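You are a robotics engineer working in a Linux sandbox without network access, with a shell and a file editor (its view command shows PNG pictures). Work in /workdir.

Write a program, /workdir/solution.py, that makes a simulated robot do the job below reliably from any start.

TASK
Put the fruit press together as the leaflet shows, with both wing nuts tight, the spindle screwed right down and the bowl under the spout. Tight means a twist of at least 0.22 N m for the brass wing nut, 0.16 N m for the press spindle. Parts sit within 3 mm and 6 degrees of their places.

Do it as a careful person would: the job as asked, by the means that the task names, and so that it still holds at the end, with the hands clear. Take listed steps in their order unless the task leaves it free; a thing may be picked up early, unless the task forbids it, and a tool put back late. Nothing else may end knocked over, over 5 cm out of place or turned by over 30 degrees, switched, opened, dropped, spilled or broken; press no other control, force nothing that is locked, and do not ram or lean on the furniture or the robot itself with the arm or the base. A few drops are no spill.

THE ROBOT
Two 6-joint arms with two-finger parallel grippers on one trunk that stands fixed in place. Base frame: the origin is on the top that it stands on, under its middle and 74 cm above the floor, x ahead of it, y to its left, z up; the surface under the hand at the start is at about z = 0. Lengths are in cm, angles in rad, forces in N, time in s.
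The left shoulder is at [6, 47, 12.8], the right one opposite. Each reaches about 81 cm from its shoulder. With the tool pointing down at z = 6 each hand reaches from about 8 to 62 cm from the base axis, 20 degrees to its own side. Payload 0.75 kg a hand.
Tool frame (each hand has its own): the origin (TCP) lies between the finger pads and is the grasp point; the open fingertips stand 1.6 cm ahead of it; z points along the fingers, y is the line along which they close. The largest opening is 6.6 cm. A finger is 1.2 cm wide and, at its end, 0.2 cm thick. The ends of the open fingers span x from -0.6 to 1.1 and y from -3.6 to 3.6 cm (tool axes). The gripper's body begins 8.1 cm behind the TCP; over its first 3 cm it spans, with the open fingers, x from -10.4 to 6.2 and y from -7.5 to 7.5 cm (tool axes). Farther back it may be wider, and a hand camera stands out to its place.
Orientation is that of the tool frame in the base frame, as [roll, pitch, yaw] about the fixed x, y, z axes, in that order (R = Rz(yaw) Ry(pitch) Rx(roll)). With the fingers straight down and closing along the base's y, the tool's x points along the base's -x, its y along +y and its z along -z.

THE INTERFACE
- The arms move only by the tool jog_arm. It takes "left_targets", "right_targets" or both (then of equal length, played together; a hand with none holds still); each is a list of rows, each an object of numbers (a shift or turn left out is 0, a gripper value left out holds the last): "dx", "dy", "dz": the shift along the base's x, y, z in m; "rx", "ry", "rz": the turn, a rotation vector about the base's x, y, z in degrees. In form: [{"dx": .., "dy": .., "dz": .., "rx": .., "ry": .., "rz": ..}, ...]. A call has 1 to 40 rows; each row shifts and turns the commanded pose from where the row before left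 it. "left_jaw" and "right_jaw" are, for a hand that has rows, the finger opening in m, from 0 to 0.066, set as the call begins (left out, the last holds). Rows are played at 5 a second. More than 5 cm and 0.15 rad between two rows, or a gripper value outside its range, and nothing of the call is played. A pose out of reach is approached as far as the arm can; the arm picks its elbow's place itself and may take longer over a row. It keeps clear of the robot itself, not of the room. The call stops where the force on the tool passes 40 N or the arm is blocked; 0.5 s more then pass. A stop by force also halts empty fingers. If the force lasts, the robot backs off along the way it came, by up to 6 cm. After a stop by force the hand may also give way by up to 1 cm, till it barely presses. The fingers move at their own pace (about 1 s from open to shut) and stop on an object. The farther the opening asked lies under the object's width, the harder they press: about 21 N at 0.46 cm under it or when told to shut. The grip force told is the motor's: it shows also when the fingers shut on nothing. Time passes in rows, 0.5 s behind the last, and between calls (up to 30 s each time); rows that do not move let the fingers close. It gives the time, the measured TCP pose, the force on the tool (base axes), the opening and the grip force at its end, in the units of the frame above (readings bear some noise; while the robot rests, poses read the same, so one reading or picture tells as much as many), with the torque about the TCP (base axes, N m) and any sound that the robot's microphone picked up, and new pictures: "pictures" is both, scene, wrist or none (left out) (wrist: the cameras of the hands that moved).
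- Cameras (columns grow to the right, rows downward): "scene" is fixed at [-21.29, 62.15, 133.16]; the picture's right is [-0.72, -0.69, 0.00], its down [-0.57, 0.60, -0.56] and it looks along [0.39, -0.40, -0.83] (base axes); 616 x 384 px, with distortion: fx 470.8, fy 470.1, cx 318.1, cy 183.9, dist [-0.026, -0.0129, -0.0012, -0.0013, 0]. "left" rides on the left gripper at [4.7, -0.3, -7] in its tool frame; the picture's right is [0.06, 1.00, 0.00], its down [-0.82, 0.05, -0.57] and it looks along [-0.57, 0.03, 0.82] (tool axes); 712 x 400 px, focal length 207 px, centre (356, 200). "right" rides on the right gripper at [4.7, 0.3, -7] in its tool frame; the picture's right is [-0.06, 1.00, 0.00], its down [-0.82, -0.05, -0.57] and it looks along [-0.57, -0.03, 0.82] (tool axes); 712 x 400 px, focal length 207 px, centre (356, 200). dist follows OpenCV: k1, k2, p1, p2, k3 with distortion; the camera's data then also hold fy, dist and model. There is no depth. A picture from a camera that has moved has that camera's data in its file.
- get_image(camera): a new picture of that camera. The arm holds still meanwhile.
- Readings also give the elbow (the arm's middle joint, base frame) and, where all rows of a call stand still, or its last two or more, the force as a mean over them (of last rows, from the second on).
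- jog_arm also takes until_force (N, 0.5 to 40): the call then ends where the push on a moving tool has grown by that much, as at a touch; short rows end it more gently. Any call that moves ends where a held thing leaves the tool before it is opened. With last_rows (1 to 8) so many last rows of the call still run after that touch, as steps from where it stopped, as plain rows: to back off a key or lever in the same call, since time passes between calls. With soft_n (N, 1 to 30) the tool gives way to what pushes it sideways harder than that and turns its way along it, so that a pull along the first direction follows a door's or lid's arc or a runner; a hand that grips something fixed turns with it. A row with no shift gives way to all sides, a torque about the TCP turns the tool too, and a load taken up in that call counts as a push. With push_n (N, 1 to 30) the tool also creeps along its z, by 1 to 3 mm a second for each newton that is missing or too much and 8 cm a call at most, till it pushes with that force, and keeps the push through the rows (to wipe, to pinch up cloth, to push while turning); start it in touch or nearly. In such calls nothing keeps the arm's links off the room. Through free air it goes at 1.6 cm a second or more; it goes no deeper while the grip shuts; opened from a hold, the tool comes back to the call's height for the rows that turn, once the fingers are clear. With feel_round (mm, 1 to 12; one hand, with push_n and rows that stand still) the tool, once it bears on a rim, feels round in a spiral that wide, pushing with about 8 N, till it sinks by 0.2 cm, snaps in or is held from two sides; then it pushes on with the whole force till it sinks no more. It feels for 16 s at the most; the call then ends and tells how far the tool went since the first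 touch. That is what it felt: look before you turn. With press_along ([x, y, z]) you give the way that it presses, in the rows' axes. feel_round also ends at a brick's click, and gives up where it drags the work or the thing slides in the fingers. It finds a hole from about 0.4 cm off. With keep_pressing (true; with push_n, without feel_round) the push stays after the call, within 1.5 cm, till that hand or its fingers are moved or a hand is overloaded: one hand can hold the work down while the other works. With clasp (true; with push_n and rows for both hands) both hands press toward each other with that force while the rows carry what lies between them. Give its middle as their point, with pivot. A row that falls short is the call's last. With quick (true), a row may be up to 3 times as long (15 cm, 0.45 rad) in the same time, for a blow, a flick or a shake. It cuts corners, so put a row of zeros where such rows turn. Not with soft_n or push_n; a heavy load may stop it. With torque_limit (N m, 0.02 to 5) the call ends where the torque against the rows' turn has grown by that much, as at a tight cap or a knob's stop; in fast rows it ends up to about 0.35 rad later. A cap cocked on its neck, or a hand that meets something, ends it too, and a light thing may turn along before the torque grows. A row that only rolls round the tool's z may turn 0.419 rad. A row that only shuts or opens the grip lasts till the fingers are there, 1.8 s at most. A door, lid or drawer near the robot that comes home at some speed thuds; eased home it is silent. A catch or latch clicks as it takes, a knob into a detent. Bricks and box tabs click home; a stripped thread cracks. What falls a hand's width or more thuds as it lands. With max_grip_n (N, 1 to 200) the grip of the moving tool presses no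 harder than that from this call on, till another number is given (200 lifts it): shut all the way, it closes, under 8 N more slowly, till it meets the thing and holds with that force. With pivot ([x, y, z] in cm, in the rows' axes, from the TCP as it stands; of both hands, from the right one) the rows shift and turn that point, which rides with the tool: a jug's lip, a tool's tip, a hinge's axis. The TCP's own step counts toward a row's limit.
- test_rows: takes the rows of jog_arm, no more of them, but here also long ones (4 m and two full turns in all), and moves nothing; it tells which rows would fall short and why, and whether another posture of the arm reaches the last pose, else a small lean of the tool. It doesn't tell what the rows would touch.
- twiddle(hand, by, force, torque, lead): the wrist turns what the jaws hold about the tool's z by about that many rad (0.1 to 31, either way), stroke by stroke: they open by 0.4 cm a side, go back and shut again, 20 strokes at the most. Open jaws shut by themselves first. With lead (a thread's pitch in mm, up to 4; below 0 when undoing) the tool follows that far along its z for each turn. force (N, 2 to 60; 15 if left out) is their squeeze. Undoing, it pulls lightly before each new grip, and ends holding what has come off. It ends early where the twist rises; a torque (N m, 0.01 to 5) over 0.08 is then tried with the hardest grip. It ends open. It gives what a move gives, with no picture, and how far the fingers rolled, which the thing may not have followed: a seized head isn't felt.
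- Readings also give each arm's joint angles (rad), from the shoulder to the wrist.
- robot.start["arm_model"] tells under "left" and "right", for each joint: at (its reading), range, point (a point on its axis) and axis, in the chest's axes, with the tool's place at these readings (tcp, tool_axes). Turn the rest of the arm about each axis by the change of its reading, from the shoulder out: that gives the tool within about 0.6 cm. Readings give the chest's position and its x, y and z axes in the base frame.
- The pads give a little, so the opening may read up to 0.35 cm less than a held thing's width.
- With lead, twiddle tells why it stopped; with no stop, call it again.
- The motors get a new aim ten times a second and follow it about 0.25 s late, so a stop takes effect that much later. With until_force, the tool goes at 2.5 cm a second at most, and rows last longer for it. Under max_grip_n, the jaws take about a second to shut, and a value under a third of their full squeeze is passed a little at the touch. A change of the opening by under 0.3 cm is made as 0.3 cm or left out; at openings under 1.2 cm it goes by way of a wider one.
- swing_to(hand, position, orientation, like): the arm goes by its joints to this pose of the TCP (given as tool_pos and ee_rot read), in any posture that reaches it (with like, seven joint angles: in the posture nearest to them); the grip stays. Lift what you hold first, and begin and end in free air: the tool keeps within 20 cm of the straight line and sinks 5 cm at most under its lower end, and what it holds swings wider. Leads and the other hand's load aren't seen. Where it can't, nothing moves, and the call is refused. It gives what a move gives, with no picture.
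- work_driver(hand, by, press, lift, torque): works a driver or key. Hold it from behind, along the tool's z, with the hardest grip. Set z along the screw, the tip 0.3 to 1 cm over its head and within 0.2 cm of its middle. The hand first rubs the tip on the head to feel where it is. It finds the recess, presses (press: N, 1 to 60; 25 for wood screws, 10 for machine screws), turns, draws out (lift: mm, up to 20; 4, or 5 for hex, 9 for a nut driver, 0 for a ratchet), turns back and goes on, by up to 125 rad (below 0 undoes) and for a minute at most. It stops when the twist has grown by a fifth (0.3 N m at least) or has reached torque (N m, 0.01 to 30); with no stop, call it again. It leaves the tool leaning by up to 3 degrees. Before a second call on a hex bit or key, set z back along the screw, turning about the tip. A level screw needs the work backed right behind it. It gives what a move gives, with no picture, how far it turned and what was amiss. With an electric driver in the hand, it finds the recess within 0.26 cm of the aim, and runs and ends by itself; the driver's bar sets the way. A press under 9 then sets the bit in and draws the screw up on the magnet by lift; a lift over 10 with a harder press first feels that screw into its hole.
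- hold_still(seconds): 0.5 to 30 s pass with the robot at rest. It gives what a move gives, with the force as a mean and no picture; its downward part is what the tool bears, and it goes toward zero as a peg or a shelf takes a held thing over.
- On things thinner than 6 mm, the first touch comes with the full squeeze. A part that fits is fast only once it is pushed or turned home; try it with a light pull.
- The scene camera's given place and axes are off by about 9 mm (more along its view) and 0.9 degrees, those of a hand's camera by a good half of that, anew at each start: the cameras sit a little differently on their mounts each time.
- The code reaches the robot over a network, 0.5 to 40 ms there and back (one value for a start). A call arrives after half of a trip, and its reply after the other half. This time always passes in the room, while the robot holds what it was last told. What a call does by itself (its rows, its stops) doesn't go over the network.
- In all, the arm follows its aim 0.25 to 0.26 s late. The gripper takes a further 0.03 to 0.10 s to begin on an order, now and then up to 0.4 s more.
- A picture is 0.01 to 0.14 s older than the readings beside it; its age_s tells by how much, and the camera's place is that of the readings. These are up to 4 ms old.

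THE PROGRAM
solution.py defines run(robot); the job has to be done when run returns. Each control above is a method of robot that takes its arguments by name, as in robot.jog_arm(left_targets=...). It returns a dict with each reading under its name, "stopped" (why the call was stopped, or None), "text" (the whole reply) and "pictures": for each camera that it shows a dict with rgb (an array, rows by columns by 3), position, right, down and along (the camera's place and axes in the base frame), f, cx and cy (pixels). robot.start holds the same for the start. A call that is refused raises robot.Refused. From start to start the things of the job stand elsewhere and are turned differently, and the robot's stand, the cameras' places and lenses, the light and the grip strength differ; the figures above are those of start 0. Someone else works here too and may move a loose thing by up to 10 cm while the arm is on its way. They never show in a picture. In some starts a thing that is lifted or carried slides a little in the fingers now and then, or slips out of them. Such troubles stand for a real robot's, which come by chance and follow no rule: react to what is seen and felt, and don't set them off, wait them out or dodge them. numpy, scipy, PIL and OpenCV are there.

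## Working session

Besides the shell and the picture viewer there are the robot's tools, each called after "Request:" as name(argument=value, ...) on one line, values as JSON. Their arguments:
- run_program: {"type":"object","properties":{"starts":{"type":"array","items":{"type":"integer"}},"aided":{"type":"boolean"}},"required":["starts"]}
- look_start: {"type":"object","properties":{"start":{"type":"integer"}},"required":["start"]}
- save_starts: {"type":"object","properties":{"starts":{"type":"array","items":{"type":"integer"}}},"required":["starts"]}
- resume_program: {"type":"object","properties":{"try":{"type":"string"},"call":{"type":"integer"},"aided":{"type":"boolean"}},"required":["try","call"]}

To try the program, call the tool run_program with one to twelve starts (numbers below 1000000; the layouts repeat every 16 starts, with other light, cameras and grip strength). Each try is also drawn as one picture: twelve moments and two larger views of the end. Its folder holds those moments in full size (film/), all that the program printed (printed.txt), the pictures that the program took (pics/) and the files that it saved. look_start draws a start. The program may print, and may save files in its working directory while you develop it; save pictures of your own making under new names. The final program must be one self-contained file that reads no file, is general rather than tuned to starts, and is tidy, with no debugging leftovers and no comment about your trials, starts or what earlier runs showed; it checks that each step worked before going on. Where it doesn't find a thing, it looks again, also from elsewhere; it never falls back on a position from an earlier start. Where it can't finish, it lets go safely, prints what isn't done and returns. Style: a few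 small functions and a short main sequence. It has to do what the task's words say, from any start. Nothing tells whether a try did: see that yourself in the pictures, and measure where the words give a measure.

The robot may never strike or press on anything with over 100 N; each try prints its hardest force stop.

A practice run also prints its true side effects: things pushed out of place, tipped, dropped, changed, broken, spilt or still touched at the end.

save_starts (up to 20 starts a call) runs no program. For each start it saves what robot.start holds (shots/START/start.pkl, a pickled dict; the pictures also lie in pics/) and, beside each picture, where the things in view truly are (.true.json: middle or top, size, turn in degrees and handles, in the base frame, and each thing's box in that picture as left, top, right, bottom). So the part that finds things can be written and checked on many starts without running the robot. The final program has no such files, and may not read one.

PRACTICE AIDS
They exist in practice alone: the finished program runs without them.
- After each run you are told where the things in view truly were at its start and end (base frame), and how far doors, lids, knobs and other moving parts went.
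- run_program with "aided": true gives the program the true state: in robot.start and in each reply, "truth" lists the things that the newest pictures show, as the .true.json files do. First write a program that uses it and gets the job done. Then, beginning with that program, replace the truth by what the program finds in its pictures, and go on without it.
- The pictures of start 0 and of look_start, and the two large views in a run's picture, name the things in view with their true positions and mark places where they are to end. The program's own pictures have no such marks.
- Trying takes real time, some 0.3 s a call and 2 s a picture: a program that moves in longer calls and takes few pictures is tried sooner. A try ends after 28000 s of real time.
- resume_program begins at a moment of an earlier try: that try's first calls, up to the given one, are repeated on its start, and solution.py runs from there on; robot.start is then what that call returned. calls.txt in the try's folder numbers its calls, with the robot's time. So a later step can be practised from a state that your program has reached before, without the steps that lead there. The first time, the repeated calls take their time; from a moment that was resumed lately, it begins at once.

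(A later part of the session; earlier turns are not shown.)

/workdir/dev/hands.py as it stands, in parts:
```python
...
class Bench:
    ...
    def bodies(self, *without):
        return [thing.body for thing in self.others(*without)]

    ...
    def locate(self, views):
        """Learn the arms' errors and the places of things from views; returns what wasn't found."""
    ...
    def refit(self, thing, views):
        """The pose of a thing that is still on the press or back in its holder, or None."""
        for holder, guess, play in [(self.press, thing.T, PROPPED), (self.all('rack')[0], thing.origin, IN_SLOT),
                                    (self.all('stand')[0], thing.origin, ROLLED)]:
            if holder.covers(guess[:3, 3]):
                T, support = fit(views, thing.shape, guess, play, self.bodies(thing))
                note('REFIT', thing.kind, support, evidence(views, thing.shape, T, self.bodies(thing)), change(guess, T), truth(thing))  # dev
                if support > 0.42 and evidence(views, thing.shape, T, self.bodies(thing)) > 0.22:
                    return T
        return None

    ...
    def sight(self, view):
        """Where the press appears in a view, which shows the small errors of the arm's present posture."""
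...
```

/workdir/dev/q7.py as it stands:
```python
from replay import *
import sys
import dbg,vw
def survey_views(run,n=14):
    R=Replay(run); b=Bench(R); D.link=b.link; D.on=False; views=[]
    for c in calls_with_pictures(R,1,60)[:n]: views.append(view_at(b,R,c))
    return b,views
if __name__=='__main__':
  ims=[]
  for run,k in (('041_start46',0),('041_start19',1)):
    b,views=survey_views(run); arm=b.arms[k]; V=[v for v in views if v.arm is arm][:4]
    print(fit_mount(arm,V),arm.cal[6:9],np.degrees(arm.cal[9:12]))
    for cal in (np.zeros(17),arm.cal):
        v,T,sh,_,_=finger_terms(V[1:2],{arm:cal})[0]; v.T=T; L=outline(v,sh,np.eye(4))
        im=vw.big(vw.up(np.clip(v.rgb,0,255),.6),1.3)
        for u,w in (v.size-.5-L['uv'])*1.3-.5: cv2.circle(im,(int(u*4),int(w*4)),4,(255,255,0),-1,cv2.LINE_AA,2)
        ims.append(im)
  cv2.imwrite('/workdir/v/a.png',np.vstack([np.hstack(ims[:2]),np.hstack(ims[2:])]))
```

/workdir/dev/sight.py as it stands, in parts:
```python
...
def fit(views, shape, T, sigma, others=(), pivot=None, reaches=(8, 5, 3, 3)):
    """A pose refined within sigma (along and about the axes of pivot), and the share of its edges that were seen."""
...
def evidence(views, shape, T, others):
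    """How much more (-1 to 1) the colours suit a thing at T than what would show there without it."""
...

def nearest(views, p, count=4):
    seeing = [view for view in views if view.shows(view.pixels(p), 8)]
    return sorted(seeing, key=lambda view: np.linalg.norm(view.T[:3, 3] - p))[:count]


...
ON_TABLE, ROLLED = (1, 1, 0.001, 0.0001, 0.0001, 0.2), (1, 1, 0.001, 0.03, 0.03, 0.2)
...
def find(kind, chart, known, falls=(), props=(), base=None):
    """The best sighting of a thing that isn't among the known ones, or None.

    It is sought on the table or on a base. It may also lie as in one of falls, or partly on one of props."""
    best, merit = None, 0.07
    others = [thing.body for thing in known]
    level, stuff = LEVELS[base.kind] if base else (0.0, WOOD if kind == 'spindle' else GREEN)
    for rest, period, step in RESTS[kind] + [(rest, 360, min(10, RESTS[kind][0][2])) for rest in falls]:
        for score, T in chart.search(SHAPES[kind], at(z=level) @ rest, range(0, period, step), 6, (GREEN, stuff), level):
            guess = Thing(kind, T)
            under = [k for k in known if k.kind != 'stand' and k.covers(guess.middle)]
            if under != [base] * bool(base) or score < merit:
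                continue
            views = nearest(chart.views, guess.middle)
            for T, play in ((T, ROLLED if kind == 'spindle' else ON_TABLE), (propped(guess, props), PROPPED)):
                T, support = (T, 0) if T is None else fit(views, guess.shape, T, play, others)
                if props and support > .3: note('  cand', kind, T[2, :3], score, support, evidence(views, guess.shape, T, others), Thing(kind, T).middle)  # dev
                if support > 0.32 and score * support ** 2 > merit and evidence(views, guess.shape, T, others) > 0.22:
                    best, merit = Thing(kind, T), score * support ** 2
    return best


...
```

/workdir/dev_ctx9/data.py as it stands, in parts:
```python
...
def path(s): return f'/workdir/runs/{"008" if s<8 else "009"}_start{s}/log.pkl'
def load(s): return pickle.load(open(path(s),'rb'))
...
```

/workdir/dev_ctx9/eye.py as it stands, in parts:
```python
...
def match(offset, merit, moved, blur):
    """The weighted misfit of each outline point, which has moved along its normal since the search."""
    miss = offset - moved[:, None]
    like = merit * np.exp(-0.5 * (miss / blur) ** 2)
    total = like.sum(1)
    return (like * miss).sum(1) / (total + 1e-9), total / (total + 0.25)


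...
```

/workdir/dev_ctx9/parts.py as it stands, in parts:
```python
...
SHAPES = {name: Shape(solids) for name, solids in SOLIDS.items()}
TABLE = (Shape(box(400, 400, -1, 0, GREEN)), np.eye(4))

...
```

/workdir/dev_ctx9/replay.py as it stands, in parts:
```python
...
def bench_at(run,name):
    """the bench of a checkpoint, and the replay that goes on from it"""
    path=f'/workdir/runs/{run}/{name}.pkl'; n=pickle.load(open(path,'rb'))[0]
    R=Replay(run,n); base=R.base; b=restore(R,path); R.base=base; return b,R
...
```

```bash
cd /workdir/dev; cat > q11.py <<'E'
from q7 import *
import sight,hands
f0=sight.find; e0=sight.evidence; out={}
def find(kind,chart,known,*a,**k):
    sight.evidence=lambda *a:1; t=f0(kind,chart,known,*a,**k)
    if t:
        others=[k.body for k in known]; V=nearest(chart.views,t.middle); T2,s=fit(V,t.shape,t.T,ROLLED,others)
        out.setdefault(kind,[]).append('%.2f/%.2f'%(s,e0(V,t.shape,t.T,others)))
    return t
hands.find=find
for run in sys.argv[1:]:
    b,views=survey_views(run); m=b.locate(views)
    if m: print(run,m)
for k,v in out.items(): print(k,*v)
E
(OMP_NUM_THREADS=1 python q11.py 041_start{46,19,20,43,16,17,22,23,24,41,42,47} > /tmp/a.txt 2>&1 & OMP_NUM_THREADS=1 python q11.py 039_start{18,21,25,26,27,28,29,30,31} 037_start{12,13,14} > /tmp/b.txt 2>&1; wait); cat /tmp/a.txt /tmp/b.txt; grep -h "cand\|REFIT" /workdir/runs/039_start1[67]/notes.txt | cut -c1-120 | head -30
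```

```text
041_start24 ['block']
staves 0.67/0.74 0.66/0.75 0.67/0.82 0.68/0.75 0.70/0.83 0.68/0.77 0.69/0.78 0.60/0.74 0.68/0.83 0.67/0.73 0.61/0.85 0.67/0.80
stand 0.54/0.82 0.63/0.82 0.60/0.75 0.63/0.81 0.71/0.83 0.68/0.78 0.60/0.84 0.50/0.67 0.70/0.85 0.62/0.84 0.67/0.82 0.67/0.83
grid 0.65/0.67 0.59/0.84 0.64/0.70 0.58/0.71 0.63/0.72 0.66/0.61 0.65/0.77 0.60/0.69 0.62/0.78 0.63/0.77 0.54/0.77 0.63/0.84
plate 0.71/0.83 0.68/0.86 0.71/0.81 0.66/0.85 0.73/0.83 0.67/0.82 0.67/0.85 0.64/0.85 0.71/0.85 0.65/0.85 0.64/0.85 0.70/0.87
block 0.65/0.75 0.64/0.75 0.69/0.69 0.56/0.74 0.57/0.45 0.68/0.73 0.63/0.78 0.47/0.71 0.69/0.72 0.56/0.37 0.63/0.68
hoop 0.67/0.49 0.64/0.37 0.67/0.38 0.69/0.62 0.59/0.34 0.70/0.57 0.68/0.21 0.64/0.48 0.64/0.32 0.67/0.64 0.68/0.45 0.66/0.48
beam 0.62/0.77 0.61/0.80 0.64/0.74 0.59/0.77 0.68/0.73 0.67/0.80 0.66/0.80 0.54/0.75 0.66/0.77 0.66/0.81 0.63/0.79 0.67/0.82
nut 0.53/0.50 0.53/0.41 0.57/0.62 0.54/0.44 0.61/0.63 0.58/0.57 0.62/0.63 0.59/0.61 0.68/0.42 0.63/0.63 0.62/0.67 0.59/0.60 0.59/0.65 0.51/0.12 0.47/0.53 0.46/0.49 0.64/0.49 0.62/0.64 0.62/0.56 0.54/0.51 0.64/0.04 0.61/0.55 0.64/0.60 0.64/0.63
bowl 0.57/0.66 0.53/0.60 0.53/0.58 0.53/0.60 0.56/0.59 0.49/0.58 0.54/0.63 0.48/0.65 0.56/0.59 0.57/0.59 0.51/0.61 0.55/0.64
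spindle 0.56/0.35 0.54/0.25 0.61/-0.07 0.53/0.31 0.58/0.35 0.53/0.31 0.62/0.43 0.48/0.39 0.57/0.56 0.61/0.34 0.59/0.50 0.59/0.44
Traceback (most recent call last):
  File "/workdir/dev/q11.py", line 12, in <module>
    b,views=survey_views(run); m=b.locate(views)
            ~~~~~~~~~~~~^^^^^
  File "/workdir/dev/q7.py", line 5, in survey_views
    R=Replay(run); b=Bench(R); D.link=b.link; D.on=False; views=[]
  File "/workdir/dev/replay.py", line 17, in __init__
    n=int(run.split('start')[1]); s.start=pickle.load(open(d+'/start.pkl' if os.path.exists(d+'/start.pkl') else f'/workdir/shots/{n}/start.pkl','rb'))
                                                      ~~~~^^^^^^^^^^^^^^^^^^^^^^^^^^^^^^^^^^^^^^^^^^^^^^^^^^^^^^^^^^^^^^^^^^^^^^^^^^^^^^^^^^^^^^^^^^^^
FileNotFoundError: [Errno 2] No such file or directory: '/workdir/shots/18/start.pkl'
[175]   cand stave [-1.  0. -0.] 0.68 0.41 [37.2 11.   2.8]
[175]   cand stave [-1.    0.07 -0.01] 0.68 0.65 [37.71 11.9   1.81]
[175]   cand stave [-1. -0. -0.] 0.58 0.39 [42.42 12.55  2.8 ]
[185]   cand stave [-1. -0.  0.] 0.42 0.31 [ 30.62 -10.01   1.92]
[185]   cand stave [-1.    0.01  0.02] 0.42 0.51 [23.45  2.19  0.66]
[195]   cand stave [-1. -0.  0.] 0.43 0.33 [ 28.14 -15.67   1.92]
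[195]   cand stave [-0.17  0.98 -0.1 ] 0.47 0.33 [24.88 -1.48  3.43]
[195]   cand stave [ 0.  1. -0.] 0.46 0.3 [32.2  -5.73  3.52]
[195]   cand stave [-0. -0.  1.] 0.58 0.33 [40.18 13.92  2.2 ]
[195]   cand stave [-1.  0.  0.] 0.75 0.44 [38.73 19.83  2.8 ]
[195]   cand stave [-1.   -0.    0.08] 0.75 0.46 [38.88 19.63  2.7 ]
[195]   cand stave [-1. -0. -0.] 0.64 0.38 [36.92 10.73  2.8 ]
[195]   cand stave [-0.96  0.26 -0.07] 0.64 0.43 [36.82 10.5   3.77]
[195]   cand stave [-1.  0. -0.] 0.61 0.4 [35.3 13.   2.8]
[195]   cand stave [-1.  0.  0.] 0.59 0.43 [36.    8.56  2.8 ]
[195]   cand stave [-0.  1. -0.] 0.64 0.38 [41.08 12.44  4.4 ]
[195]   cand stave [0. 1. 0.] 0.6 0.42 [33.25 12.44  4.4 ]
[211]   cand stave [-1. -0. -0.] 0.4 0.4 [30.06  2.27  0.81]
[211]   cand stave [-1.  0. -0.] 0.35 0.36 [25.31  2.63  1.92]
[211]   cand stave [-1.    0.01  0.03] 0.35 0.36 [25.78  2.63  1.9 ]
[211]   cand stave [-0.96  0.19  0.22] 0.35 0.33 [46.56  2.31  0.83]
[211]   cand stave [-1.  0. -0.] 0.32 0.39 [23.62  2.55  1.92]
[211]   cand stave [-0.96 -0.23  0.13] 0.32 0.51 [23.65  2.39  1.14]
[211]   cand stave [-1. -0. -0.] 0.65 0.42 [42.   12.58  2.8 ]
[211]   cand stave [-1. -0.  0.] 0.61 0.52 [32.07 15.11  2.8 ]
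[211]   cand stave [-1.   -0.06 -0.05] 0.61 0.58 [32.21 15.11  2.14]
[211]   cand stave [-1. -0.  0.] 0.57 0.42 [39.88 19.44  2.8 ]
[211]   cand stave [-1. -0. -0.] 0.56 0.5 [40.86 15.24  2.8 ]
[211]   cand stave [-0.  1.  0.] 0.56 0.5 [32.07 11.27  4.4 ]
[211]   cand stave [-0.19  0.98 -0.11] 0.56 0.56 [32.22 11.02  4.22]
```

```bash
cd /workdir/dev; python - <<'E'
s=open('sight.py').read()
s=s.replace('''def nearest(views''','''def believed(views, kind, T, support, others):
    """Whether edges and colours bear out a thing at T. Metal mirrors what is near, so clear edges will do for it."""
    return kind in METAL and support > 0.45 or support > 0.32 and evidence(views, SHAPES[kind], T, others) > 0.22


def nearest(views''')
s=s.replace("if support > 0.32 and score * support ** 2 > merit and evidence(views, guess.shape, T, others) > 0.22:","if score * support ** 2 > merit and believed(views, kind, T, support, others):")
open('sight.py','w').write(s)
s=open('parts.py').read()
s=s.replace("TABLE = (Shape","METAL = ('hoop', 'nut', 'spindle')\nTABLE = (Shape")
open('parts.py','w').write(s)
s=open('hands.py').read()
s=s.replace("if support > 0.42 and evidence(views, thing.shape, T, self.bodies(thing)) > 0.22:","if support > 0.42 and believed(views, thing.kind, T, support, self.bodies(thing)):")
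open('hands.py','w').write(s)
E
awk -F'[][]' '$2>=728 && $2<=822' /workdir/runs/041_start47/notes.txt | grep -v "press 0" | cut -c1-190
```

```text
[729] spot nut 0.6 [ 0.2  0.6 -0.7  0.  -0.1  0.3]
[735] at grasp [ 0.2 -0.9 -0.3 -0.1  0.1  0.2] [-0.4 -0.8  0.9]
[737] width 1.7
[739] held [0.66 0.61 0.19 0.58] [ 1.4 -0.1 -0.2 -0.2  0.2  0.6] hang -0.9 t0
[739] travel right [0.6, 3.1, 2.1, 1.0] 44
[742] held [0.62 0.59 0.22 0.52] [ 0.   0.1 -0.   0.   0.   0.1] hang -1.1 t0
[744] hover [ 0.3 -0.  -3.5 -0.6  0.1  0. ] T [ 0.1 11.8 20.3] y61 t1 f19.2
[745] held [0.59 0.57 0.22 0.49] [ 0.  -0.   0.   0.1  0.   0. ] hang -1.2 t1
[747] hover [ 0.1 -0.3  1.2 -0.1 -0.3 -0. ] T [ 0.1 11.8 20.2] y60 t1 f19.1
[748] lower -0.15 [ 0.6  1.6  8.1  1.2 -0.3 -0.1] [0.4 1.2 5.2] T [ 0.1 11.9 19.9] y62 t8 f18.6
[750] SLID [0.48 0.51 0.24 0.26] [ 0.1 -0.1 -0.1  0.   8.1 -1.1] hang -1.1 t8
[754] hover [-0.4 -0.  -3.4 -0.5  0.7  0.7] T [ 0.  11.8 19.7] y60 t0 f18.6
[755] lower -0.15 [-0.2 -0.1  6.2  0.6 -0.3  0.6] [ 5.6 11.8  3.1] T [ 0.  11.8 19.7] y60 t0 f18.6
[757] SLID [0.53 0.54 0.3  0.47] [-0.1  0.   0.3 -0.2 -2.1  1. ] hang -1.1 t0
[761] hover [ 1.5  0.6  3.2  0.7 -0.5 -0.6] T [ 0.2 11.8 20.4] y60 t1 f19.3
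[762] lower -0.15 [ 2.4  1.1 12.4  2.1 -0.5 -0.2] [0.6 4.2 9.2] T [ 0.3 11.9 20.3] y61 t2 f19.2
[764] held [0.56 0.55 0.28 0.47] [ 0.  -0.1 -0.4 -0.1  0.   0. ] hang -1.1 t3
[766] hover [-0.4 -0.5 -3.8 -0.7  0.2 -0.2] T [ 0.  11.8 19.7] y62 t0 f18.6
[767] lower -0.15 [ 0.9  1.7  4.7  0.7 -0.4 -0.3] [-5.4 -6.7  6.6] T [ 0.  11.8 19.7] y62 t0 f18.6
[770] caught 0.0 [ 2.5  4.7 -2.7]
[771] caught 0.01 [ 1.7  0.4 -0.9]
[772] caught 0.27 [-1.7 -2.7 -1.3]
[773] caught 0.68 [-0.2 -0.4 -1.1]
[775] SLID [0.12 0.39 0.14 0.17 0.4  0.29 0.24 0.49 0.31 0.3  0.5  0.36 0.23] [  5.5   0.5  -2.   -0.3   1.5 -16.7] hang -0.8 t1
[780] hover [-0.6  0.3 -0.6 -0.4 -0.4 -0.1] T [ 0.1 11.8 20. ] y63 t1 f18.9
[781] lower -0.15 [-0.3  1.   5.4  0.6 -0.7  0.3] [-2.8 -2.5  7.2] T [ 0.  11.8 19.7] y63 t0 f18.6
[783] SLID [0.52 0.52 0.23 0.5 ] [ 0.1  0.1 -0.7  0.6  0.1 -1.8] hang -0.8 t0
[787] hover [ 0.9 -0.3 -0.5 -0.2  0.1 -0.3] T [ 0.  11.9 20. ] y60 t1 f18.9
[788] lower -0.15 [ 1.6  0.   6.2  0.6 -1.  -0. ] [1.6 0.5 5.6] T [ 0.  11.8 19.7] y61 t0 f18.6
[790] held [0.53 0.52 0.22 0.47] [ 0.1 -0.  -0.2  0.1  0.1 -0.1] hang -0.8 t1
[792] hover [ 1.5  0.9 -3.3  0.   0.   0.1] T [ 0.  11.8 19.7] y61 t0 f18.6
[793] lower -0.15 [ 0.1 -0.4  5.8  0.7 -0.3 -0.1] [ 9.4 17.4  0.1] T [ 0.  11.8 19.7] y61 t0 f18.6
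[795] SLID [0.46 0.51 0.18 0.47] [-0.2  0.3  0.4 -0.3  0.1 -2.4] hang -0.8 t0
[800] hover [ 0.8 -0.1  2.8  0.2  0.  -0.1] T [ 0.5 12.2 20.4] y61 t0 f19.3
[801] lower -0.15 [ 1.6  0.5 11.8  1.2 -1.1 -0.1] [ 1.7  2.1 11.7] T [ 0.6 12.2 20.3] y62 t1 f19.3
[803] SLID [0.54 0.55 0.21 0.48] [-0.2  0.2 -0.5  0.3  0.5 -1.5] hang -0.8 t2
[808] hover [ 0.2 -0.2  3.   0.3 -0.2  0.2] T [ 0.2 11.9 20.3] y61 t1 f19.2
[809] lower -0.15 [-0.3  0.6  0.1  0.3 -0.4  0. ] [ 2.5  2.1 12.6] T [ 0.5 12.2 19.9] y65 t34 f17.7
[812] caught 0.0 [3.9 4.5 6.7]
[813] caught 0.01 [4.8 2.4 2. ]
[814] caught 0.02 [ 4.5  2.3 -0.8]
[815] caught 0.04 [ 2.9  0.6 -2.7]
[816] caught 0.04 [ 1.2 -2.9 -0.6]
[820] measure nut 0.33 [-0.55 11.84 18.96] 54.68 3.18 T [ 0.5 12.1 19.9] y59 t34 f17.7
[820] MISHAP not in place
[820] travel right [0.4, 3.1] 38
[821] travel left [3.1] 12
```

```bash
cd /workdir/dev; awk -F'[][]' '$2>=722 && $2<=757' /workdir/runs/041_start47/notes.txt | grep "press 0\|PLAN\|spot" | cut -c1-190; python - <<'E'
import cv2,numpy as np
ims=[cv2.imread(f'/workdir/runs/041_start47/o/{f}.jpg') for f in ('0742','0745')]
cv2.imwrite('/workdir/v/a.png',np.vstack(ims))
import sys; sys.path.insert(0,'/workdir/dev')
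from replay import *
b,R=bench_at('041_start47','surveyed')
for a in b.arms: print('  ',a.name,np.degrees(a.cal[:6]).round(1),a.cal[6:9],np.degrees(a.cal[9:12]).round(1),a.cal[12:15],np.degrees(a.cal[15:]))
E
```

```text
[725] press 0.52 [-0.9 -0.6  2.1 -0.  -0.5 -0. ]
[725] PLAN nut 15.11 right 1.84 tilt 56 [ 0.   11.81 18.65] up1.0 True
[727] spot nut 0.61 [ 0.   0.8 -0.7 -0.  -0.2 -1. ]
[729] spot nut 0.6 [ 0.2  0.6 -0.7  0.  -0.1  0.3]
[742] press 0.46 [-0.2 -0.7 -2.5 -0.1  0.1  0. ]
[745] press 0.5 [-0.3 -0.5 -2.6 -0.1  0.1  0. ]
   left [ 0.  -0.1  0.  -1.5 -4.1  1.1] [ 0.19 -0.14 -0.84] [ 0.8 -0.5 -0.2] [-0.21  0.16  0.19] [-0.27 -0.08]
   right [-0.2 -0.2 -0.4 -1.1 -0.1 -3.2] [ 0.12 -0.43  0.61] [0.  0.3 0. ] [ 0.26 -0.13 -0.23] [-0.31  0.17]
```

View /workdir/v/a.png

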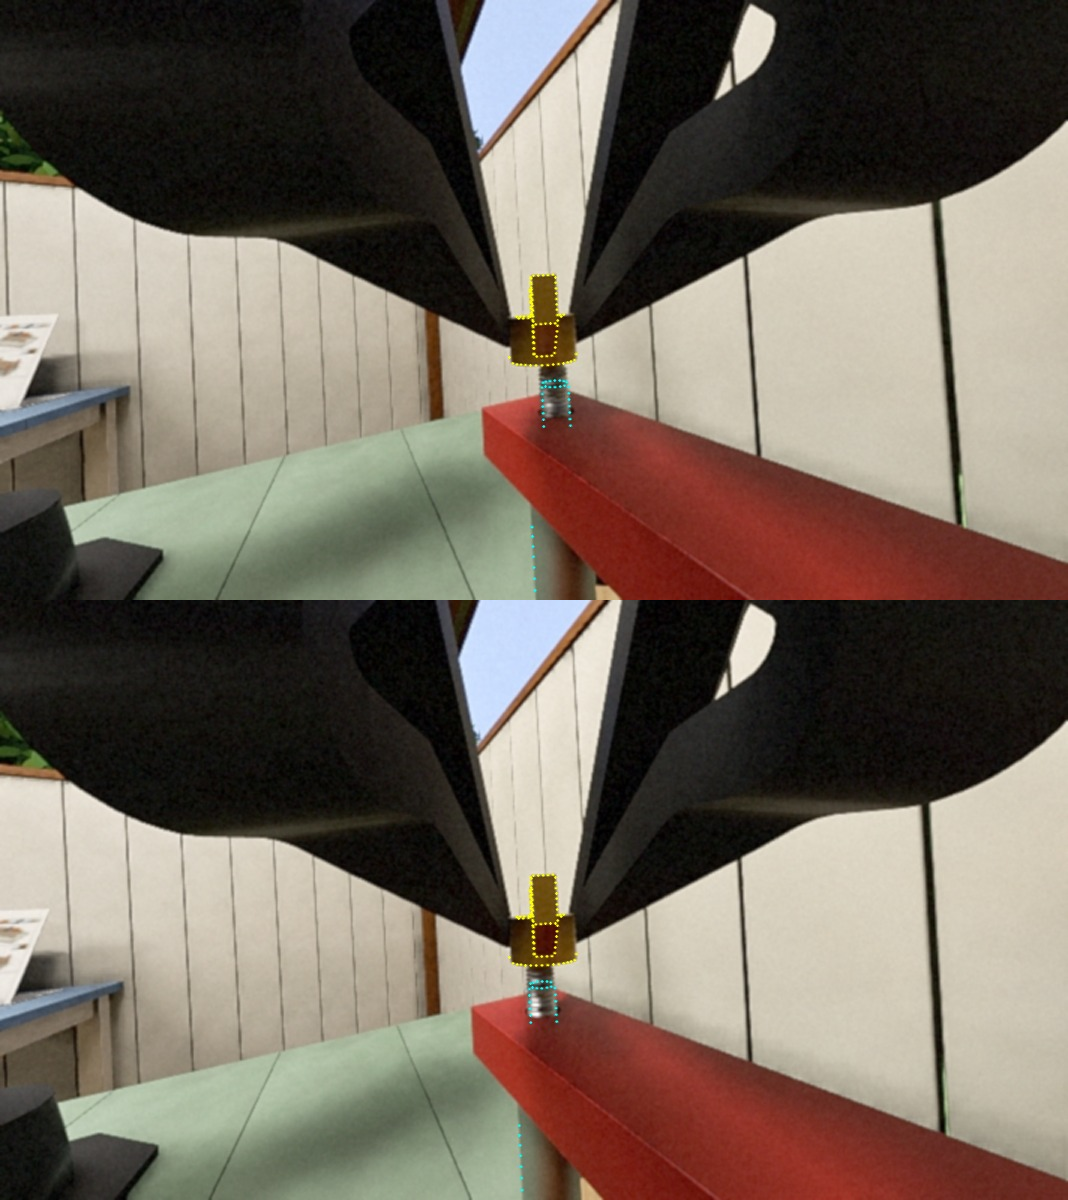

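```bash
cd /workdir/runs; for d in 039_* 041_*; do awk -v d=$d '/PLAN (nut|spindle)/{k=$3" "$8} /caught/{gsub(/[][]/,""); s=s" "$3"/"$NF} !/caught/{if(s!=""){print d,k,s; s=""}}' $d/notes.txt; done | cut -c5-120; awk -F'[][]' '$2>=625 && $2<=640 || $2>=700 && $2<=712' 041_start16/notes.txt | grep -v "press 0" | cut -c1-170;  awk -F'[][]' '$2>=530 && $2<=545' 041_start43/notes.txt | grep -v "press 0" | cut -c1-170
```

```text
start18 nut 8  0.01/-12.5
start18 nut 8  0.01/-1.6 -0.0/-3.9 0.02/-6.5 0.02/-6.7 0.02/-6.7
start18 spindle 1  0.14/-3.2 0.61/-3.2
start18 spindle 1  0.09/-2. 0.6/-2.4
start18 spindle 1  0.6/-3.9
start18 spindle 1  0.69/-1.8
start18 spindle 1  0.61/-3.5
start18 spindle 1  0.94/-2.9
start18 spindle 1  0.45/-2.8
start18 spindle 1  1.07/-2.5
start18 spindle 1  0.86/-3.
start18 spindle 1  0.89/-3.3
start18 spindle 1  1.28/-3.4
start18 spindle 5  0.04/-0.3 0.04/-2.9 0.06/-4.2 0.08/-7.2 0.09/-9.
start21 nut 8  0.0/-9.8 0.02/-10.3
start21 nut 8  -0.0/-6.1 -0.01/-9.4 -0.01/-9.1 -0.03/-6.1 -0.03/-9.
start21 spindle 5  0.03/-2.8 0.04/-7.1 0.07/-10.6
start25 nut 8  0.02/-7.5 0.02/-12.
start25 nut 48  0.02/-4.3 0.02/-4.8 0.06/-6.3 0.06/-4.7 0.08/-6.4
start25 spindle 28  0.04/-5.5 0.05/-8.1 0.09/-12.4
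start26 nut 16  0.01/-5.9 0.05/-14.9
start26 nut 16  0.0/-5.3 0.01/-6.3 0.02/-9.5 0.05/-9.4 0.05/-9.6
start26 spindle 15  -0.0/-11.4
start27 nut 8  0.01/-9.3 0.0/-11.6
start27 nut 8  0.0/-6. 0.0/-10.3
start28 nut 8  0.01/-4.7 0.03/-6.1 0.03/-4.8 0.04/-7. 0.06/-6.6
start28 nut 8  0.0/-5.3 0.01/-7.4 0.01/-7.9 0.0/-10.7
start28 spindle 21  0.02/-4.6 0.06/-8. 0.08/-8.5 0.09/-11.9
start29 nut 0  0.02/-9.4 0.03/-14.7
start29 nut 32  0.01/-5.1 0.03/-13.7
start29 spindle 30  -0.0/-2.4 0.01/-5.5 0.03/-10.2
start30 nut 24  0.01/-3.1 0.0/-4.5 0.0/-5. 0.0/-3.8 0.01/-3.9
start30 nut 0  0.02/-5.4 0.02/-7.9 0.07/-10.5
start30 spindle 4  0.0/-0.3 0.0/-3. 0.01/-5.6 0.05/-8.5 0.06/-11.3
start31 nut 8  0.01/-9.5 0.01/-11.1
start31 nut 8  0.0/-9.1 0.12/-13.3
start31 spindle 6  0.03/-7.7 0.05/-9.6 0.05/-13.4
start16 nut 24  0.0/-3.4 0.01/-7.3 0.01/-6. 0.01/-6.8 0.05/-10.6
start16 nut 24  0.03/-9.1 0.05/-15.3
start16 spindle 26  0.04/-6.4 0.08/-11.7
start17 nut 8  0.01/-9.5 0.02/-11.4
start17 nut 40  0.0/-0.6 0.01/-2.8 0.01/-3.7 0.02/-5.1 0.03/-2.5
start17 spindle 11  0.0/-5.3 0.02/-9.6 0.03/-12.4
start22 nut 24  0.01/-7.6 0.01/-5.9 0.01/-7.6 0.01/-6. 0.03/-9.5
start22 nut 0  0.01/-6.4 0.0/-8.4 -0.0/-10.9
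start22 spindle 48  0.01/-10.4
start23 nut 24  0.01/-7.1 0.02/-8.8 0.02/-7.7 0.03/-10.2
start23 nut 8  0.01/-5.9 0.02/-9.8 0.04/-13.1
start23 spindle 47  0.0/-2.1 0.01/-4.5 0.01/-5.8 0.03/-6.6 0.04/-9.6
start24 nut 24  0.01/-9.5 0.01/-10.7
start24 nut 8  0.03/-12.4
start24 spindle 4  0.03/-0.4 0.03/-2.9 0.04/-6.3 0.04/-10.5
start41 nut 8  0.01/-9.8 0.01/-13.7
start41 nut 0  0.02/-12.6
start41 spindle 29  0.03/-6.9 0.05/-10.8
start42 nut 16  -0.16/-2. 0.07/-2.8 0.61/-1.5
start42 nut 16  0.02/-12.2
start42 nut 16  0.0/-5.7 0.01/-5.5 0.01/-8.6 0.02/-10.9
start42 spindle 17  -0.0/-9.6 -0.0/-10.6
start43 nut 8  0.0/-9.6 0.01/-10. -0.0/-10.9
start43 nut 0  0.01/-5.8 0.03/-13.6
start43 spindle 12  0.01/-3.1 0.09/-3.1 0.61/-3.7
start43 spindle 12  0.02/-3.5 0.04/-6.4 0.06/-9.7 0.08/-10.7
start47 nut 8  0.72/-2.8
start47 nut 8  0.71/-1.4
start47 nut 8  0.01/-4.7 0.01/-6.8 0.02/-9.6 0.04/-9.5 0.04/-9.4
start47 nut 56  0.0/-2.7 0.01/-0.9 0.27/-1.3 0.68/-1.1
start47 nut 56  0.0/6.7 0.01/2. 0.02/-0.8 0.04/-2.7 0.04/-0.6
[630] fork 14 [-0.3 -0.2  0.4  0.1 -0.4 -0. ] -110.78
[631] turned 179.41 [-11.1   0.   11.5] [-5.3  4.3  5.1] [-0.04, 0.12, 0.21] 2.32
[633] MISHAP fork stuck [-11.6   1.4  11.9 -19.9  26.5 147.9] [ -8.6  12.4 -14.5]
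[637] measure nut 0.56 [-0.   11.93 18.56] 120.54 0.16 T [ 0.  11.8 19.7] y120 t0 f18.6
[706] fork 14 [ 0.  -0.1 -0.5 -0.  -0.2 -0.1] -88.54
[707] !! '' stopped in row 31 (left hand): the force on the tool passed its limit at 40 N (the readings are from after the stop); the commanded pose is now the measured o
[707] turned 155.34 [-10.7   0.4  12.3] [-0.7 -0.2 -3.6] [-0.07, -0.03, -0.01] 2.44
[709] MISHAP fork stuck [-13.9   1.6  11.9 -23.9  31.1 171.9] [ -2.7   3.  -13.5]
[530] measure nut 0.57 [  0.05 -11.82  18.26] -12.24 0.83 T [  0.  -11.8  19.4] y167 t0 f18.3
[536] fork 0 [-1.5 -0.9  1.7  0.3  0.5  0.2] -116.31
[537] turned 179.84 [ 0.6 -7.4  8.6] [-3.7 -5.9 -1.7] [0.0, -0.01, 0.08] 2.12
[539] MISHAP fork stuck [  0.8  -8.4   9.7   2.7   4.8 151.7] [-11.1 -15.9 -18.3]
[541] !! '' stopped in row 5 (right hand): the force on the tool passed its limit at 40 N (the readings are from after the stop); the commanded pose is now the measured o
[543] measure nut 0.58 [  0.02 -11.81  18.25] -130.7 0.87 T [  0.  -11.8  19.4] y-131 t0 f18.3
```

```bash
cd /workdir/runs; cat > /workdir/dev/q12.py <<'E'
import glob,re,sys,numpy as np
np.set_printoptions(precision=1,suppress=True,linewidth=200)
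for d in sorted(sum((glob.glob(f'/workdir/runs/{r}_*') for r in sys.argv[1:]),[])):
    L=open(d+'/notes.txt').read().split('\n'); rows=[]; 
    for i,l in enumerate(L):
        num=lambda s:[float(x) for x in re.findall(r'-?\d+\.?\d*',s)]
        if '] fork ' in l: f=num(l)
        if '] turned ' in l:
            t=num(l); stuck=any('fork stuck' in x for x in L[i+1:i+3]); rows.append([f[1],t[1],np.hypot(t[2],t[3]),t[4],np.linalg.norm(t[5:8]),stuck])
        if 'KEPT' in l and l.endswith('t') and rows:
            R=np.array(rows); rows=[]
            print(d[-7:],l.split()[-1][:4],'tilt %d-%d'%(R[:,0].min(),R[:,0].max()),'n',len(R),'side med/max %.0f/%.0f'%(np.median(R[:,2]),R[:,2].max()),'up %.0f/%.0f'%(np.median(R[:,3]),R[:,3].max()),'F %.0f/%.0f'%(np.median(R[:,4]),R[:,4].max()),'stuck',int(R[:,5].sum()))
E
python /workdir/dev/q12.py 041; awk -F'[][]' '$2>=590 && $2<=730' 041_start16/notes.txt | grep "fork\|turned" | cut -c1-130 | head -24
```

```text
start16 nut0 tilt 12-14 n 20 side med/max 3/13 up 6/17 F 5/11 stuck 3
start16 nut1 tilt 0-0 n 13 side med/max 2/4 up 2/4 F 3/3 stuck 0
start16 spin tilt 0-6 n 12 side med/max 3/4 up 5/8 F 3/8 stuck 0
start17 nut0 tilt 0-0 n 13 side med/max 2/3 up 4/10 F 2/4 stuck 0
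start17 nut1 tilt 0-0 n 13 side med/max 3/3 up 4/7 F 2/4 stuck 0
start17 spin tilt 14-18 n 12 side med/max 3/5 up 1/10 F 4/8 stuck 3
start22 nut0 tilt 16-16 n 15 side med/max 2/4 up -0/9 F 4/9 stuck 3
start22 nut1 tilt 0-0 n 14 side med/max 2/2 up 1/4 F 3/4 stuck 0
start22 spin tilt 2-8 n 11 side med/max 4/5 up 5/7 F 3/9 stuck 0
start23 nut0 tilt 14-16 n 14 side med/max 2/4 up -1/5 F 4/12 stuck 1
start23 nut1 tilt 0-0 n 13 side med/max 2/2 up 0/5 F 2/4 stuck 0
start23 spin tilt 0-6 n 11 side med/max 3/4 up 7/11 F 2/7 stuck 0
start24 nut0 tilt 14-14 n 15 side med/max 2/5 up -1/7 F 4/8 stuck 0
start24 nut1 tilt 0-0 n 13 side med/max 2/3 up 2/3 F 2/4 stuck 0
start24 spin tilt 2-8 n 12 side med/max 4/5 up 5/8 F 4/7 stuck 0
start41 nut0 tilt 0-0 n 14 side med/max 2/6 up 6/11 F 3/6 stuck 0
start41 nut1 tilt 0-0 n 14 side med/max 3/4 up 6/11 F 3/5 stuck 0
start41 spin tilt 20-24 n 18 side med/max 2/11 up -4/5 F 4/8 stuck 0
start42 nut0 tilt 0-0 n 13 side med/max 2/3 up 1/3 F 2/3 stuck 0
start42 nut1 tilt 0-0 n 13 side med/max 2/5 up 5/7 F 4/7 stuck 0
start42 spin tilt 2-8 n 12 side med/max 3/4 up 6/8 F 2/5 stuck 0
start43 nut0 tilt 0-0 n 16 side med/max 2/12 up 6/9 F 4/8 stuck 2
start43 nut1 tilt 0-0 n 13 side med/max 2/3 up 1/3 F 2/6 stuck 0
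start43 spin tilt 4-10 n 11 side med/max 3/4 up 6/8 F 2/6 stuck 0
start47 nut0 tilt 0-0 n 14 side med/max 3/4 up 7/11 F 3/8 stuck 0
[630] fork 14 [-0.3 -0.2  0.4  0.1 -0.4 -0. ] -110.78
[631] turned 179.41 [-11.1   0.   11.5] [-5.3  4.3  5.1] [-0.04, 0.12, 0.21] 2.32
[633] MISHAP fork stuck [-11.6   1.4  11.9 -19.9  26.5 147.9] [ -8.6  12.4 -14.5]
[643] fork 14 [-1.1  0.2 -0.2  0.3  0.1  0. ] 2.93
[644] turned 115.52 [-1.1  3.9  9.5] [-3.8  4.3 -2. ] [-0.01, -0.07, 0.08] 2.32
[654] fork 14 [-0.2  0.7  3.7 -0.2 -0.2 -0.2] -66.42
[655] turned 179.72 [1.5 1.5 7.3] [-3.3  3.6 -2.6] [-0.06, 0.02, 0.01] 2.32
[666] fork 14 [ 0.6  0.7 -1.   0.  -0.3  0.2] -62.1
[667] turned 179.66 [ 4.   0.5 -0.7] [ 6.3 -5.6  7.4] [0.05, 0.13, 0.09] 2.35
[680] fork 14 [ 0.2  1.3  2.4 -0.2 -0.2  0.3] -60.14
[681] turned 177.6 [ 0.8  3.7 10.2] [ 1.5 -2.7  2.2] [0.06, 0.08, 0.08] 2.38
[693] fork 14 [ 0.6 -0.6  2.5 -0.3 -0.6  0.2] -147.85
[694] turned 179.29 [-2.4 -1.1  4.9] [-2.8  2.6 -0.8] [-0.06, 0.04, 0.11] 2.38
[706] fork 14 [ 0.  -0.1 -0.5 -0.  -0.2 -0.1] -88.54
[707] turned 155.34 [-10.7   0.4  12.3] [-0.7 -0.2 -3.6] [-0.07, -0.03, -0.01] 2.44
[709] MISHAP fork stuck [-13.9   1.6  11.9 -23.9  31.1 171.9] [ -2.7   3.  -13.5]
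[719] fork 14 [-1.7 -0.  -5.7  0.5  0.3 -0.2] -158.8
[720] turned 179.39 [-2.9  0.1  3.2] [-0.3 -0.5  1.7] [0.0, 0.02, 0.05] 2.35
[730] fork 14 [-1.2  1.   0.4  0.6 -0.1 -0. ] -29.14
```

```bash
cd /workdir/dev; cat > q13.py <<'E'
import sys,pickle,re
from replay import *
run=sys.argv[1]; base,log=pickle.load(open(f'/workdir/runs/{run}/log.pkl','rb'))
calls=[int(re.match(r'\[(\d+)\]',l)[1]) for l in open(f'/workdir/runs/{run}/notes.txt') if '] turned' in l][int(sys.argv[2]):int(sys.argv[3])]
for i in calls:
    c,kw,r=log[i-1-base]; a='left' if 'left_targets' in kw else 'right'; p=log[i-2-base][2]
    s=np.array([[x.get(k,0) for k in ('dx','dy','dz')] for x in kw[a+'_targets']]).sum(0)*1000
    J=lambda r:np.degrees(np.array(r[a+'_joint angles']))
    print(i,'cmd',s.round(1),'moved',(10*(np.array(r[a+'_tool_pos'])-p[a+'_tool_pos'])).round(1),'q0',J(p).round(0)[[1,3,5,6]],'dq',(J(r)-J(p)).round(1),'F',p[a+'_force'],r[a+'_force'])
E
python q13.py 041_start41 0 14; echo; python q13.py 041_start43 0 16
```

```text
482 cmd [0. 0. 0.] moved [-1.8 -1.3  6.9] q0 [29. 53. 96.  7.] dq [  0.1  -0.3   0.   -0.8   0.    1.1 156.3] F [3.9, 4.1, 0.6] [-1.9, -1.0, -2.4]
493 cmd [0. 0. 0.] moved [-1.4  0.4  5.3] q0 [ 29.  53.  96. -62.] dq [  0.1  -0.2   0.   -0.7   0.1   0.7 224.9] F [3.1, 2.8, 0.1] [0.6, -0.8, -2.4]
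504 cmd [0. 0. 0.] moved [-1.   1.1  5.5] q0 [ 29.  53.  96. -61.] dq [  0.    0.5   0.   -2.    0.4   1.7 224.1] F [4.0, 3.3, 0.9] [3.3, 2.8, 1.5]
515 cmd [0. 0. 0.] moved [-1.1 -1.4  5.2] q0 [ 29.  53.  96. -49.] dq [ -0.1   0.    0.   -1.1   0.2   1.1 212.5] F [4.8, 5.5, 2.8] [0.6, 1.8, -0.4]
525 cmd [0. 0. 0.] moved [-0.1  2.   6.9] q0 [ 28.  55.  94. -60.] dq [  0.1   0.5   0.   -2.1   0.2   1.5 222.6] F [2.8, 2.6, 0.6] [4.8, 2.9, 1.6]
536 cmd [0. 0. 0.] moved [-1.8 -2.1  5.8] q0 [ 29.  54.  96. -54.] dq [ -0.2  -0.1   0.   -0.9   0.6   1.3 216.9] F [1.3, 3.1, -0.1] [-1.3, -1.2, -1.3]
545 cmd [0. 0. 0.] moved [-1.8 -1.2  6.2] q0 [ 29.  54.  95. -51.] dq [ -0.1   0.2   0.   -1.6   0.5   1.8 213.6] F [5.0, 5.6, 1.5] [-2.0, -2.0, -2.2]
557 cmd [0. 0. 0.] moved [-0.5  2.2  5.1] q0 [ 29.  54.  95. -63.] dq [  0.1   0.1   0.   -1.1   0.3   0.6 224.6] F [1.9, 2.7, 1.2] [3.4, 3.2, 1.1]
568 cmd [0. 0. 0.] moved [-1.2 -0.1  5.4] q0 [ 28.  55.  95. -57.] dq [  0.   -0.1   0.   -0.9   0.3   0.9 220. ] F [5.7, 4.9, 2.5] [1.9, 3.2, 1.8]
579 cmd [0. 0. 0.] moved [-1.7  0.1  4.1] q0 [ 29.  55.  95. -62.] dq [  0.1  -0.1   0.   -0.5   0.1   0.7 224.3] F [2.6, 3.2, -0.2] [1.8, 1.5, -2.3]
590 cmd [0. 0. 0.] moved [-0.1 -0.2  1.6] q0 [ 29.  54.  95. -62.] dq [ -0.2   0.9   0.   -1.9   0.4   2.  224.5] F [1.3, 1.3, 0.7] [2.1, 2.6, 2.6]
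599 cmd [0. 0. 0.] moved [-4.5  0.8  8. ] q0 [ 29.  54.  95. -60.] dq [  0.2   0.    0.   -1.6   0.5   1.9 223. ] F [2.0, 1.6, 0.2] [-3.7, -2.2, -2.0]
609 cmd [0. 0. 0.] moved [-0.2 -2.   2.4] q0 [ 28.  56.  94. -75.] dq [  0.2   0.1   0.   -0.6  -0.7   1.  132.7] F [4.8, 3.8, 1.7] [1.2, -0.7, 0.1]
619 cmd [0. 0. 0.] moved [-1.9  0.2 -0.5] q0 [  29.   55.   95. -168.] dq [ 0.2 -0.1  0.   0.2  0.   0.1 48.5] F [2.5, 2.1, 1.0] [0.5, 1.0, 1.9]

480 cmd [0. 0. 0.] moved [-0.5 -3.   6.7] q0 [  29.   52.   99. -154.] dq [ -0.1  -0.1   0.   -1.2   0.1   1.7 224.8] F [3.8, 4.1, 1.7] [-2.1, -4.9, -2.5]
490 cmd [0. 0. 0.] moved [-0.5 -1.2  5.2] q0 [  29.   52.   98. -154.] dq [ -0.2  -0.2   0.   -0.7   0.6   0.8 224.6] F [3.9, 4.9, 1.5] [2.0, 1.4, 0.2]
502 cmd [0. 0. 0.] moved [0.8 0.3 6.8] q0 [  29.   52.   98. -148.] dq [ -0.1   0.4   0.   -1.8   0.4   1.4 225. ] F [-0.9, -0.1, -1.4] [2.7, 2.7, 1.4]
514 cmd [0. 0. 0.] moved [-1.   1.5  6.1] q0 [  29.   52.   99. -124.] dq [ -0.1  -0.1   0.   -1.    0.7   0.6 224.7] F [0.4, 0.6, -1.2] [1.0, 1.8, -0.2]
526 cmd [0. 0. 0.] moved [ 1.  -0.7 -0.2] q0 [  29.   52.   98. -120.] dq [ -0.1   0.5   0.   -0.7  -0.1   0.8 224.5] F [1.7, 2.4, 1.3] [2.4, 0.8, 1.5]
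537 cmd [0. 0. 0.] moved [ 2.1 -6.6  6.8] q0 [  29.   52.   98. -116.] dq [ -0.6  -0.1   0.   -1.3   0.    2.  224.8] F [0.3, 0.6, -1.2] [-3.7, -5.9, -1.7]
551 cmd [0. 0. 0.] moved [ 0.1 -0.4  2.3] q0 [29. 52. 98.  3.] dq [  0.1  -0.2   0.   -0.1  -0.2   0.  160.6] F [4.6, 4.3, -0.7] [0.5, -0.3, -3.4]
560 cmd [0. 0. 0.] moved [ 0.1 -1.9  4.7] q0 [ 29.  52.  99. -61.] dq [ -0.2  -0.3   0.   -0.4   0.2   0.6 223.7] F [4.7, 6.8, 2.4] [0.2, -0.4, -1.2]
569 cmd [0. 0. 0.] moved [-4.8 -2.8  7.1] q0 [ 29.  52.  98. -62.] dq [  0.   -0.1   0.   -1.2   0.8   2.4 224.7] F [4.6, 6.3, 2.0] [-2.6, -1.5, 3.3]
581 cmd [0. 0. 0.] moved [0.  3.  3.2] q0 [ 29.  52.  98. -90.] dq [  0.1  -0.1   0.   -0.4   0.3  -0.4 225. ] F [2.6, 3.2, -0.5] [5.4, 5.9, 0.0]
591 cmd [0. 0. 0.] moved [-1.8 -1.8  5.8] q0 [ 29.  52.  98. -84.] dq [ -0.1  -0.2   0.   -0.8   0.6   1.2 225.1] F [3.9, 5.1, 2.4] [-1.0, -0.6, 0.9]
601 cmd [0. 0. 0.] moved [-1.1  1.3  5.8] q0 [ 29.  54.  97. -92.] dq [  0.1   0.1   0.   -1.3   0.2   0.9 224.8] F [3.9, 5.5, 1.9] [4.7, 4.0, 0.5]
611 cmd [0. 0. 0.] moved [-1.7 -5.2  6.9] q0 [ 29.  53.  98. -87.] dq [ -0.3  -0.1   0.   -1.2   0.4   2.3 224.7] F [4.0, 5.7, 1.2] [-1.0, -1.4, 6.5]
624 cmd [0. 0. 0.] moved [  3.8 -11.2   7.9] q0 [  29.   53.   97. -123.] dq [ -1.1  -0.1   0.   -1.4  -0.2   2.9 224.4] F [3.8, 6.2, 1.8] [0.3, -4.9, 6.9]
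638 cmd [0. 0. 0.] moved [ 1.6 -2.   0.5] q0 [29. 53. 98. -4.] dq [ 0.  -0.4  0.   0.5 -0.6 -0.4 79.7] F [2.6, 3.0, 0.1] [2.1, 2.1, 0.6]
650 cmd [0. 0. 0.] moved [0.2 1.7 0. ] q0 [  29.   53.   98. -146.] dq [ 0.3  0.2  0.  -0.3 -0.6 -0.2 47.3] F [-3.5, -4.8, -1.9] [0.2, 1.7, 0.8]
```

```bash
cd /workdir/runs; for d in 039_* 041_*; do awk -v d=$d '/\] turned/{a=b;b=c;c=int($3); t=$0; sub(/.*\] \[/,"",t); sub(/\].*/,"",t); split(t,q,", "); z1=z2; z2=q[3]} /KEPT.*t$/{s=s" | "a" "b" "c" ("z1" "z2")"} END{if(s!="")print substr(d,5),s}' $d/notes.txt; done; grep -l "crack" 0[34]*/notes.txt
```

```text
start18  | 179 161 3 (-0.04 -0.04) | 171 28 1 (-0.05 -0.04) | 193 155 9 (0.19 0.18)
start21  | 179 132 3 (-0.05 0.13) | 180 179 2 (0.45 0.63) | 142 23 53 (0.01 -0.12)
start25  | 179 153 3 (0.16 0.02) | 178 118 2 (0.0 0.07) | 192 155 16 (0.07 0.03)
start26  | 179 169 4 (0.09 0.08) | 179 170 6 (-0.02 -0.05) | 190 57 10 (0.15 0.25)
start27  | 150 111 5 (-0.04 0.05) | 176 175 1 (-0.05 0.02)
start28  | 178 5 1 (0.39 0.0) | 0 2 2 (-0.04 -0.07) | 193 82 11 (0.17 0.5)
start29  | 177 172 3 (-0.02 -0.08) | 180 155 3 (-0.08 -0.05) | 184 57 8 (0.28 0.24)
start30  | 178 77 4 (-0.06 -0.04) | 180 173 1 (-0.01 -0.06) | 192 146 8 (0.24 0.27)
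start31  | 179 6 3 (0.03 -0.02) | 177 173 3 (0.13 0.06) | 192 158 10 (0.25 0.32)
start16  | 165 137 7 (-0.03 0.05) | 180 144 3 (-0.07 -0.01) | 188 51 8 (0.37 0.51)
start17  | 179 179 5 (0.23 0.01) | 179 175 2 (-0.03 -0.05) | 192 181 12 (0.0 0.15)
start22  | 179 122 7 (0.03 -0.06) | 177 43 3 (0.05 0.02) | 189 144 8 (0.28 0.4)
start23  | 179 88 3 (-0.04 -0.01) | 177 173 4 (0.1 -0.02) | 188 149 10 (0.1 0.13)
start24  | 179 16 4 (0.1 0.24) | 179 170 2 (-0.02 0.0) | 188 44 7 (0.27 0.44)
start41  | 178 87 3 (0.13 0.0) | 179 8 1 (-0.04 -0.04) | 192 29 124 (0.0 -0.06)
start42  | 180 161 3 (-0.03 0.05) | 179 145 4 (0.07 -0.06) | 189 59 8 (0.03 0.2)
start43  | 179 34 2 (-0.04 -0.06) | 173 176 3 (0.05 0.0) | 192 139 9 (0.17 0.21)
start47  | 178 106 2 (-0.03 0.46)
```

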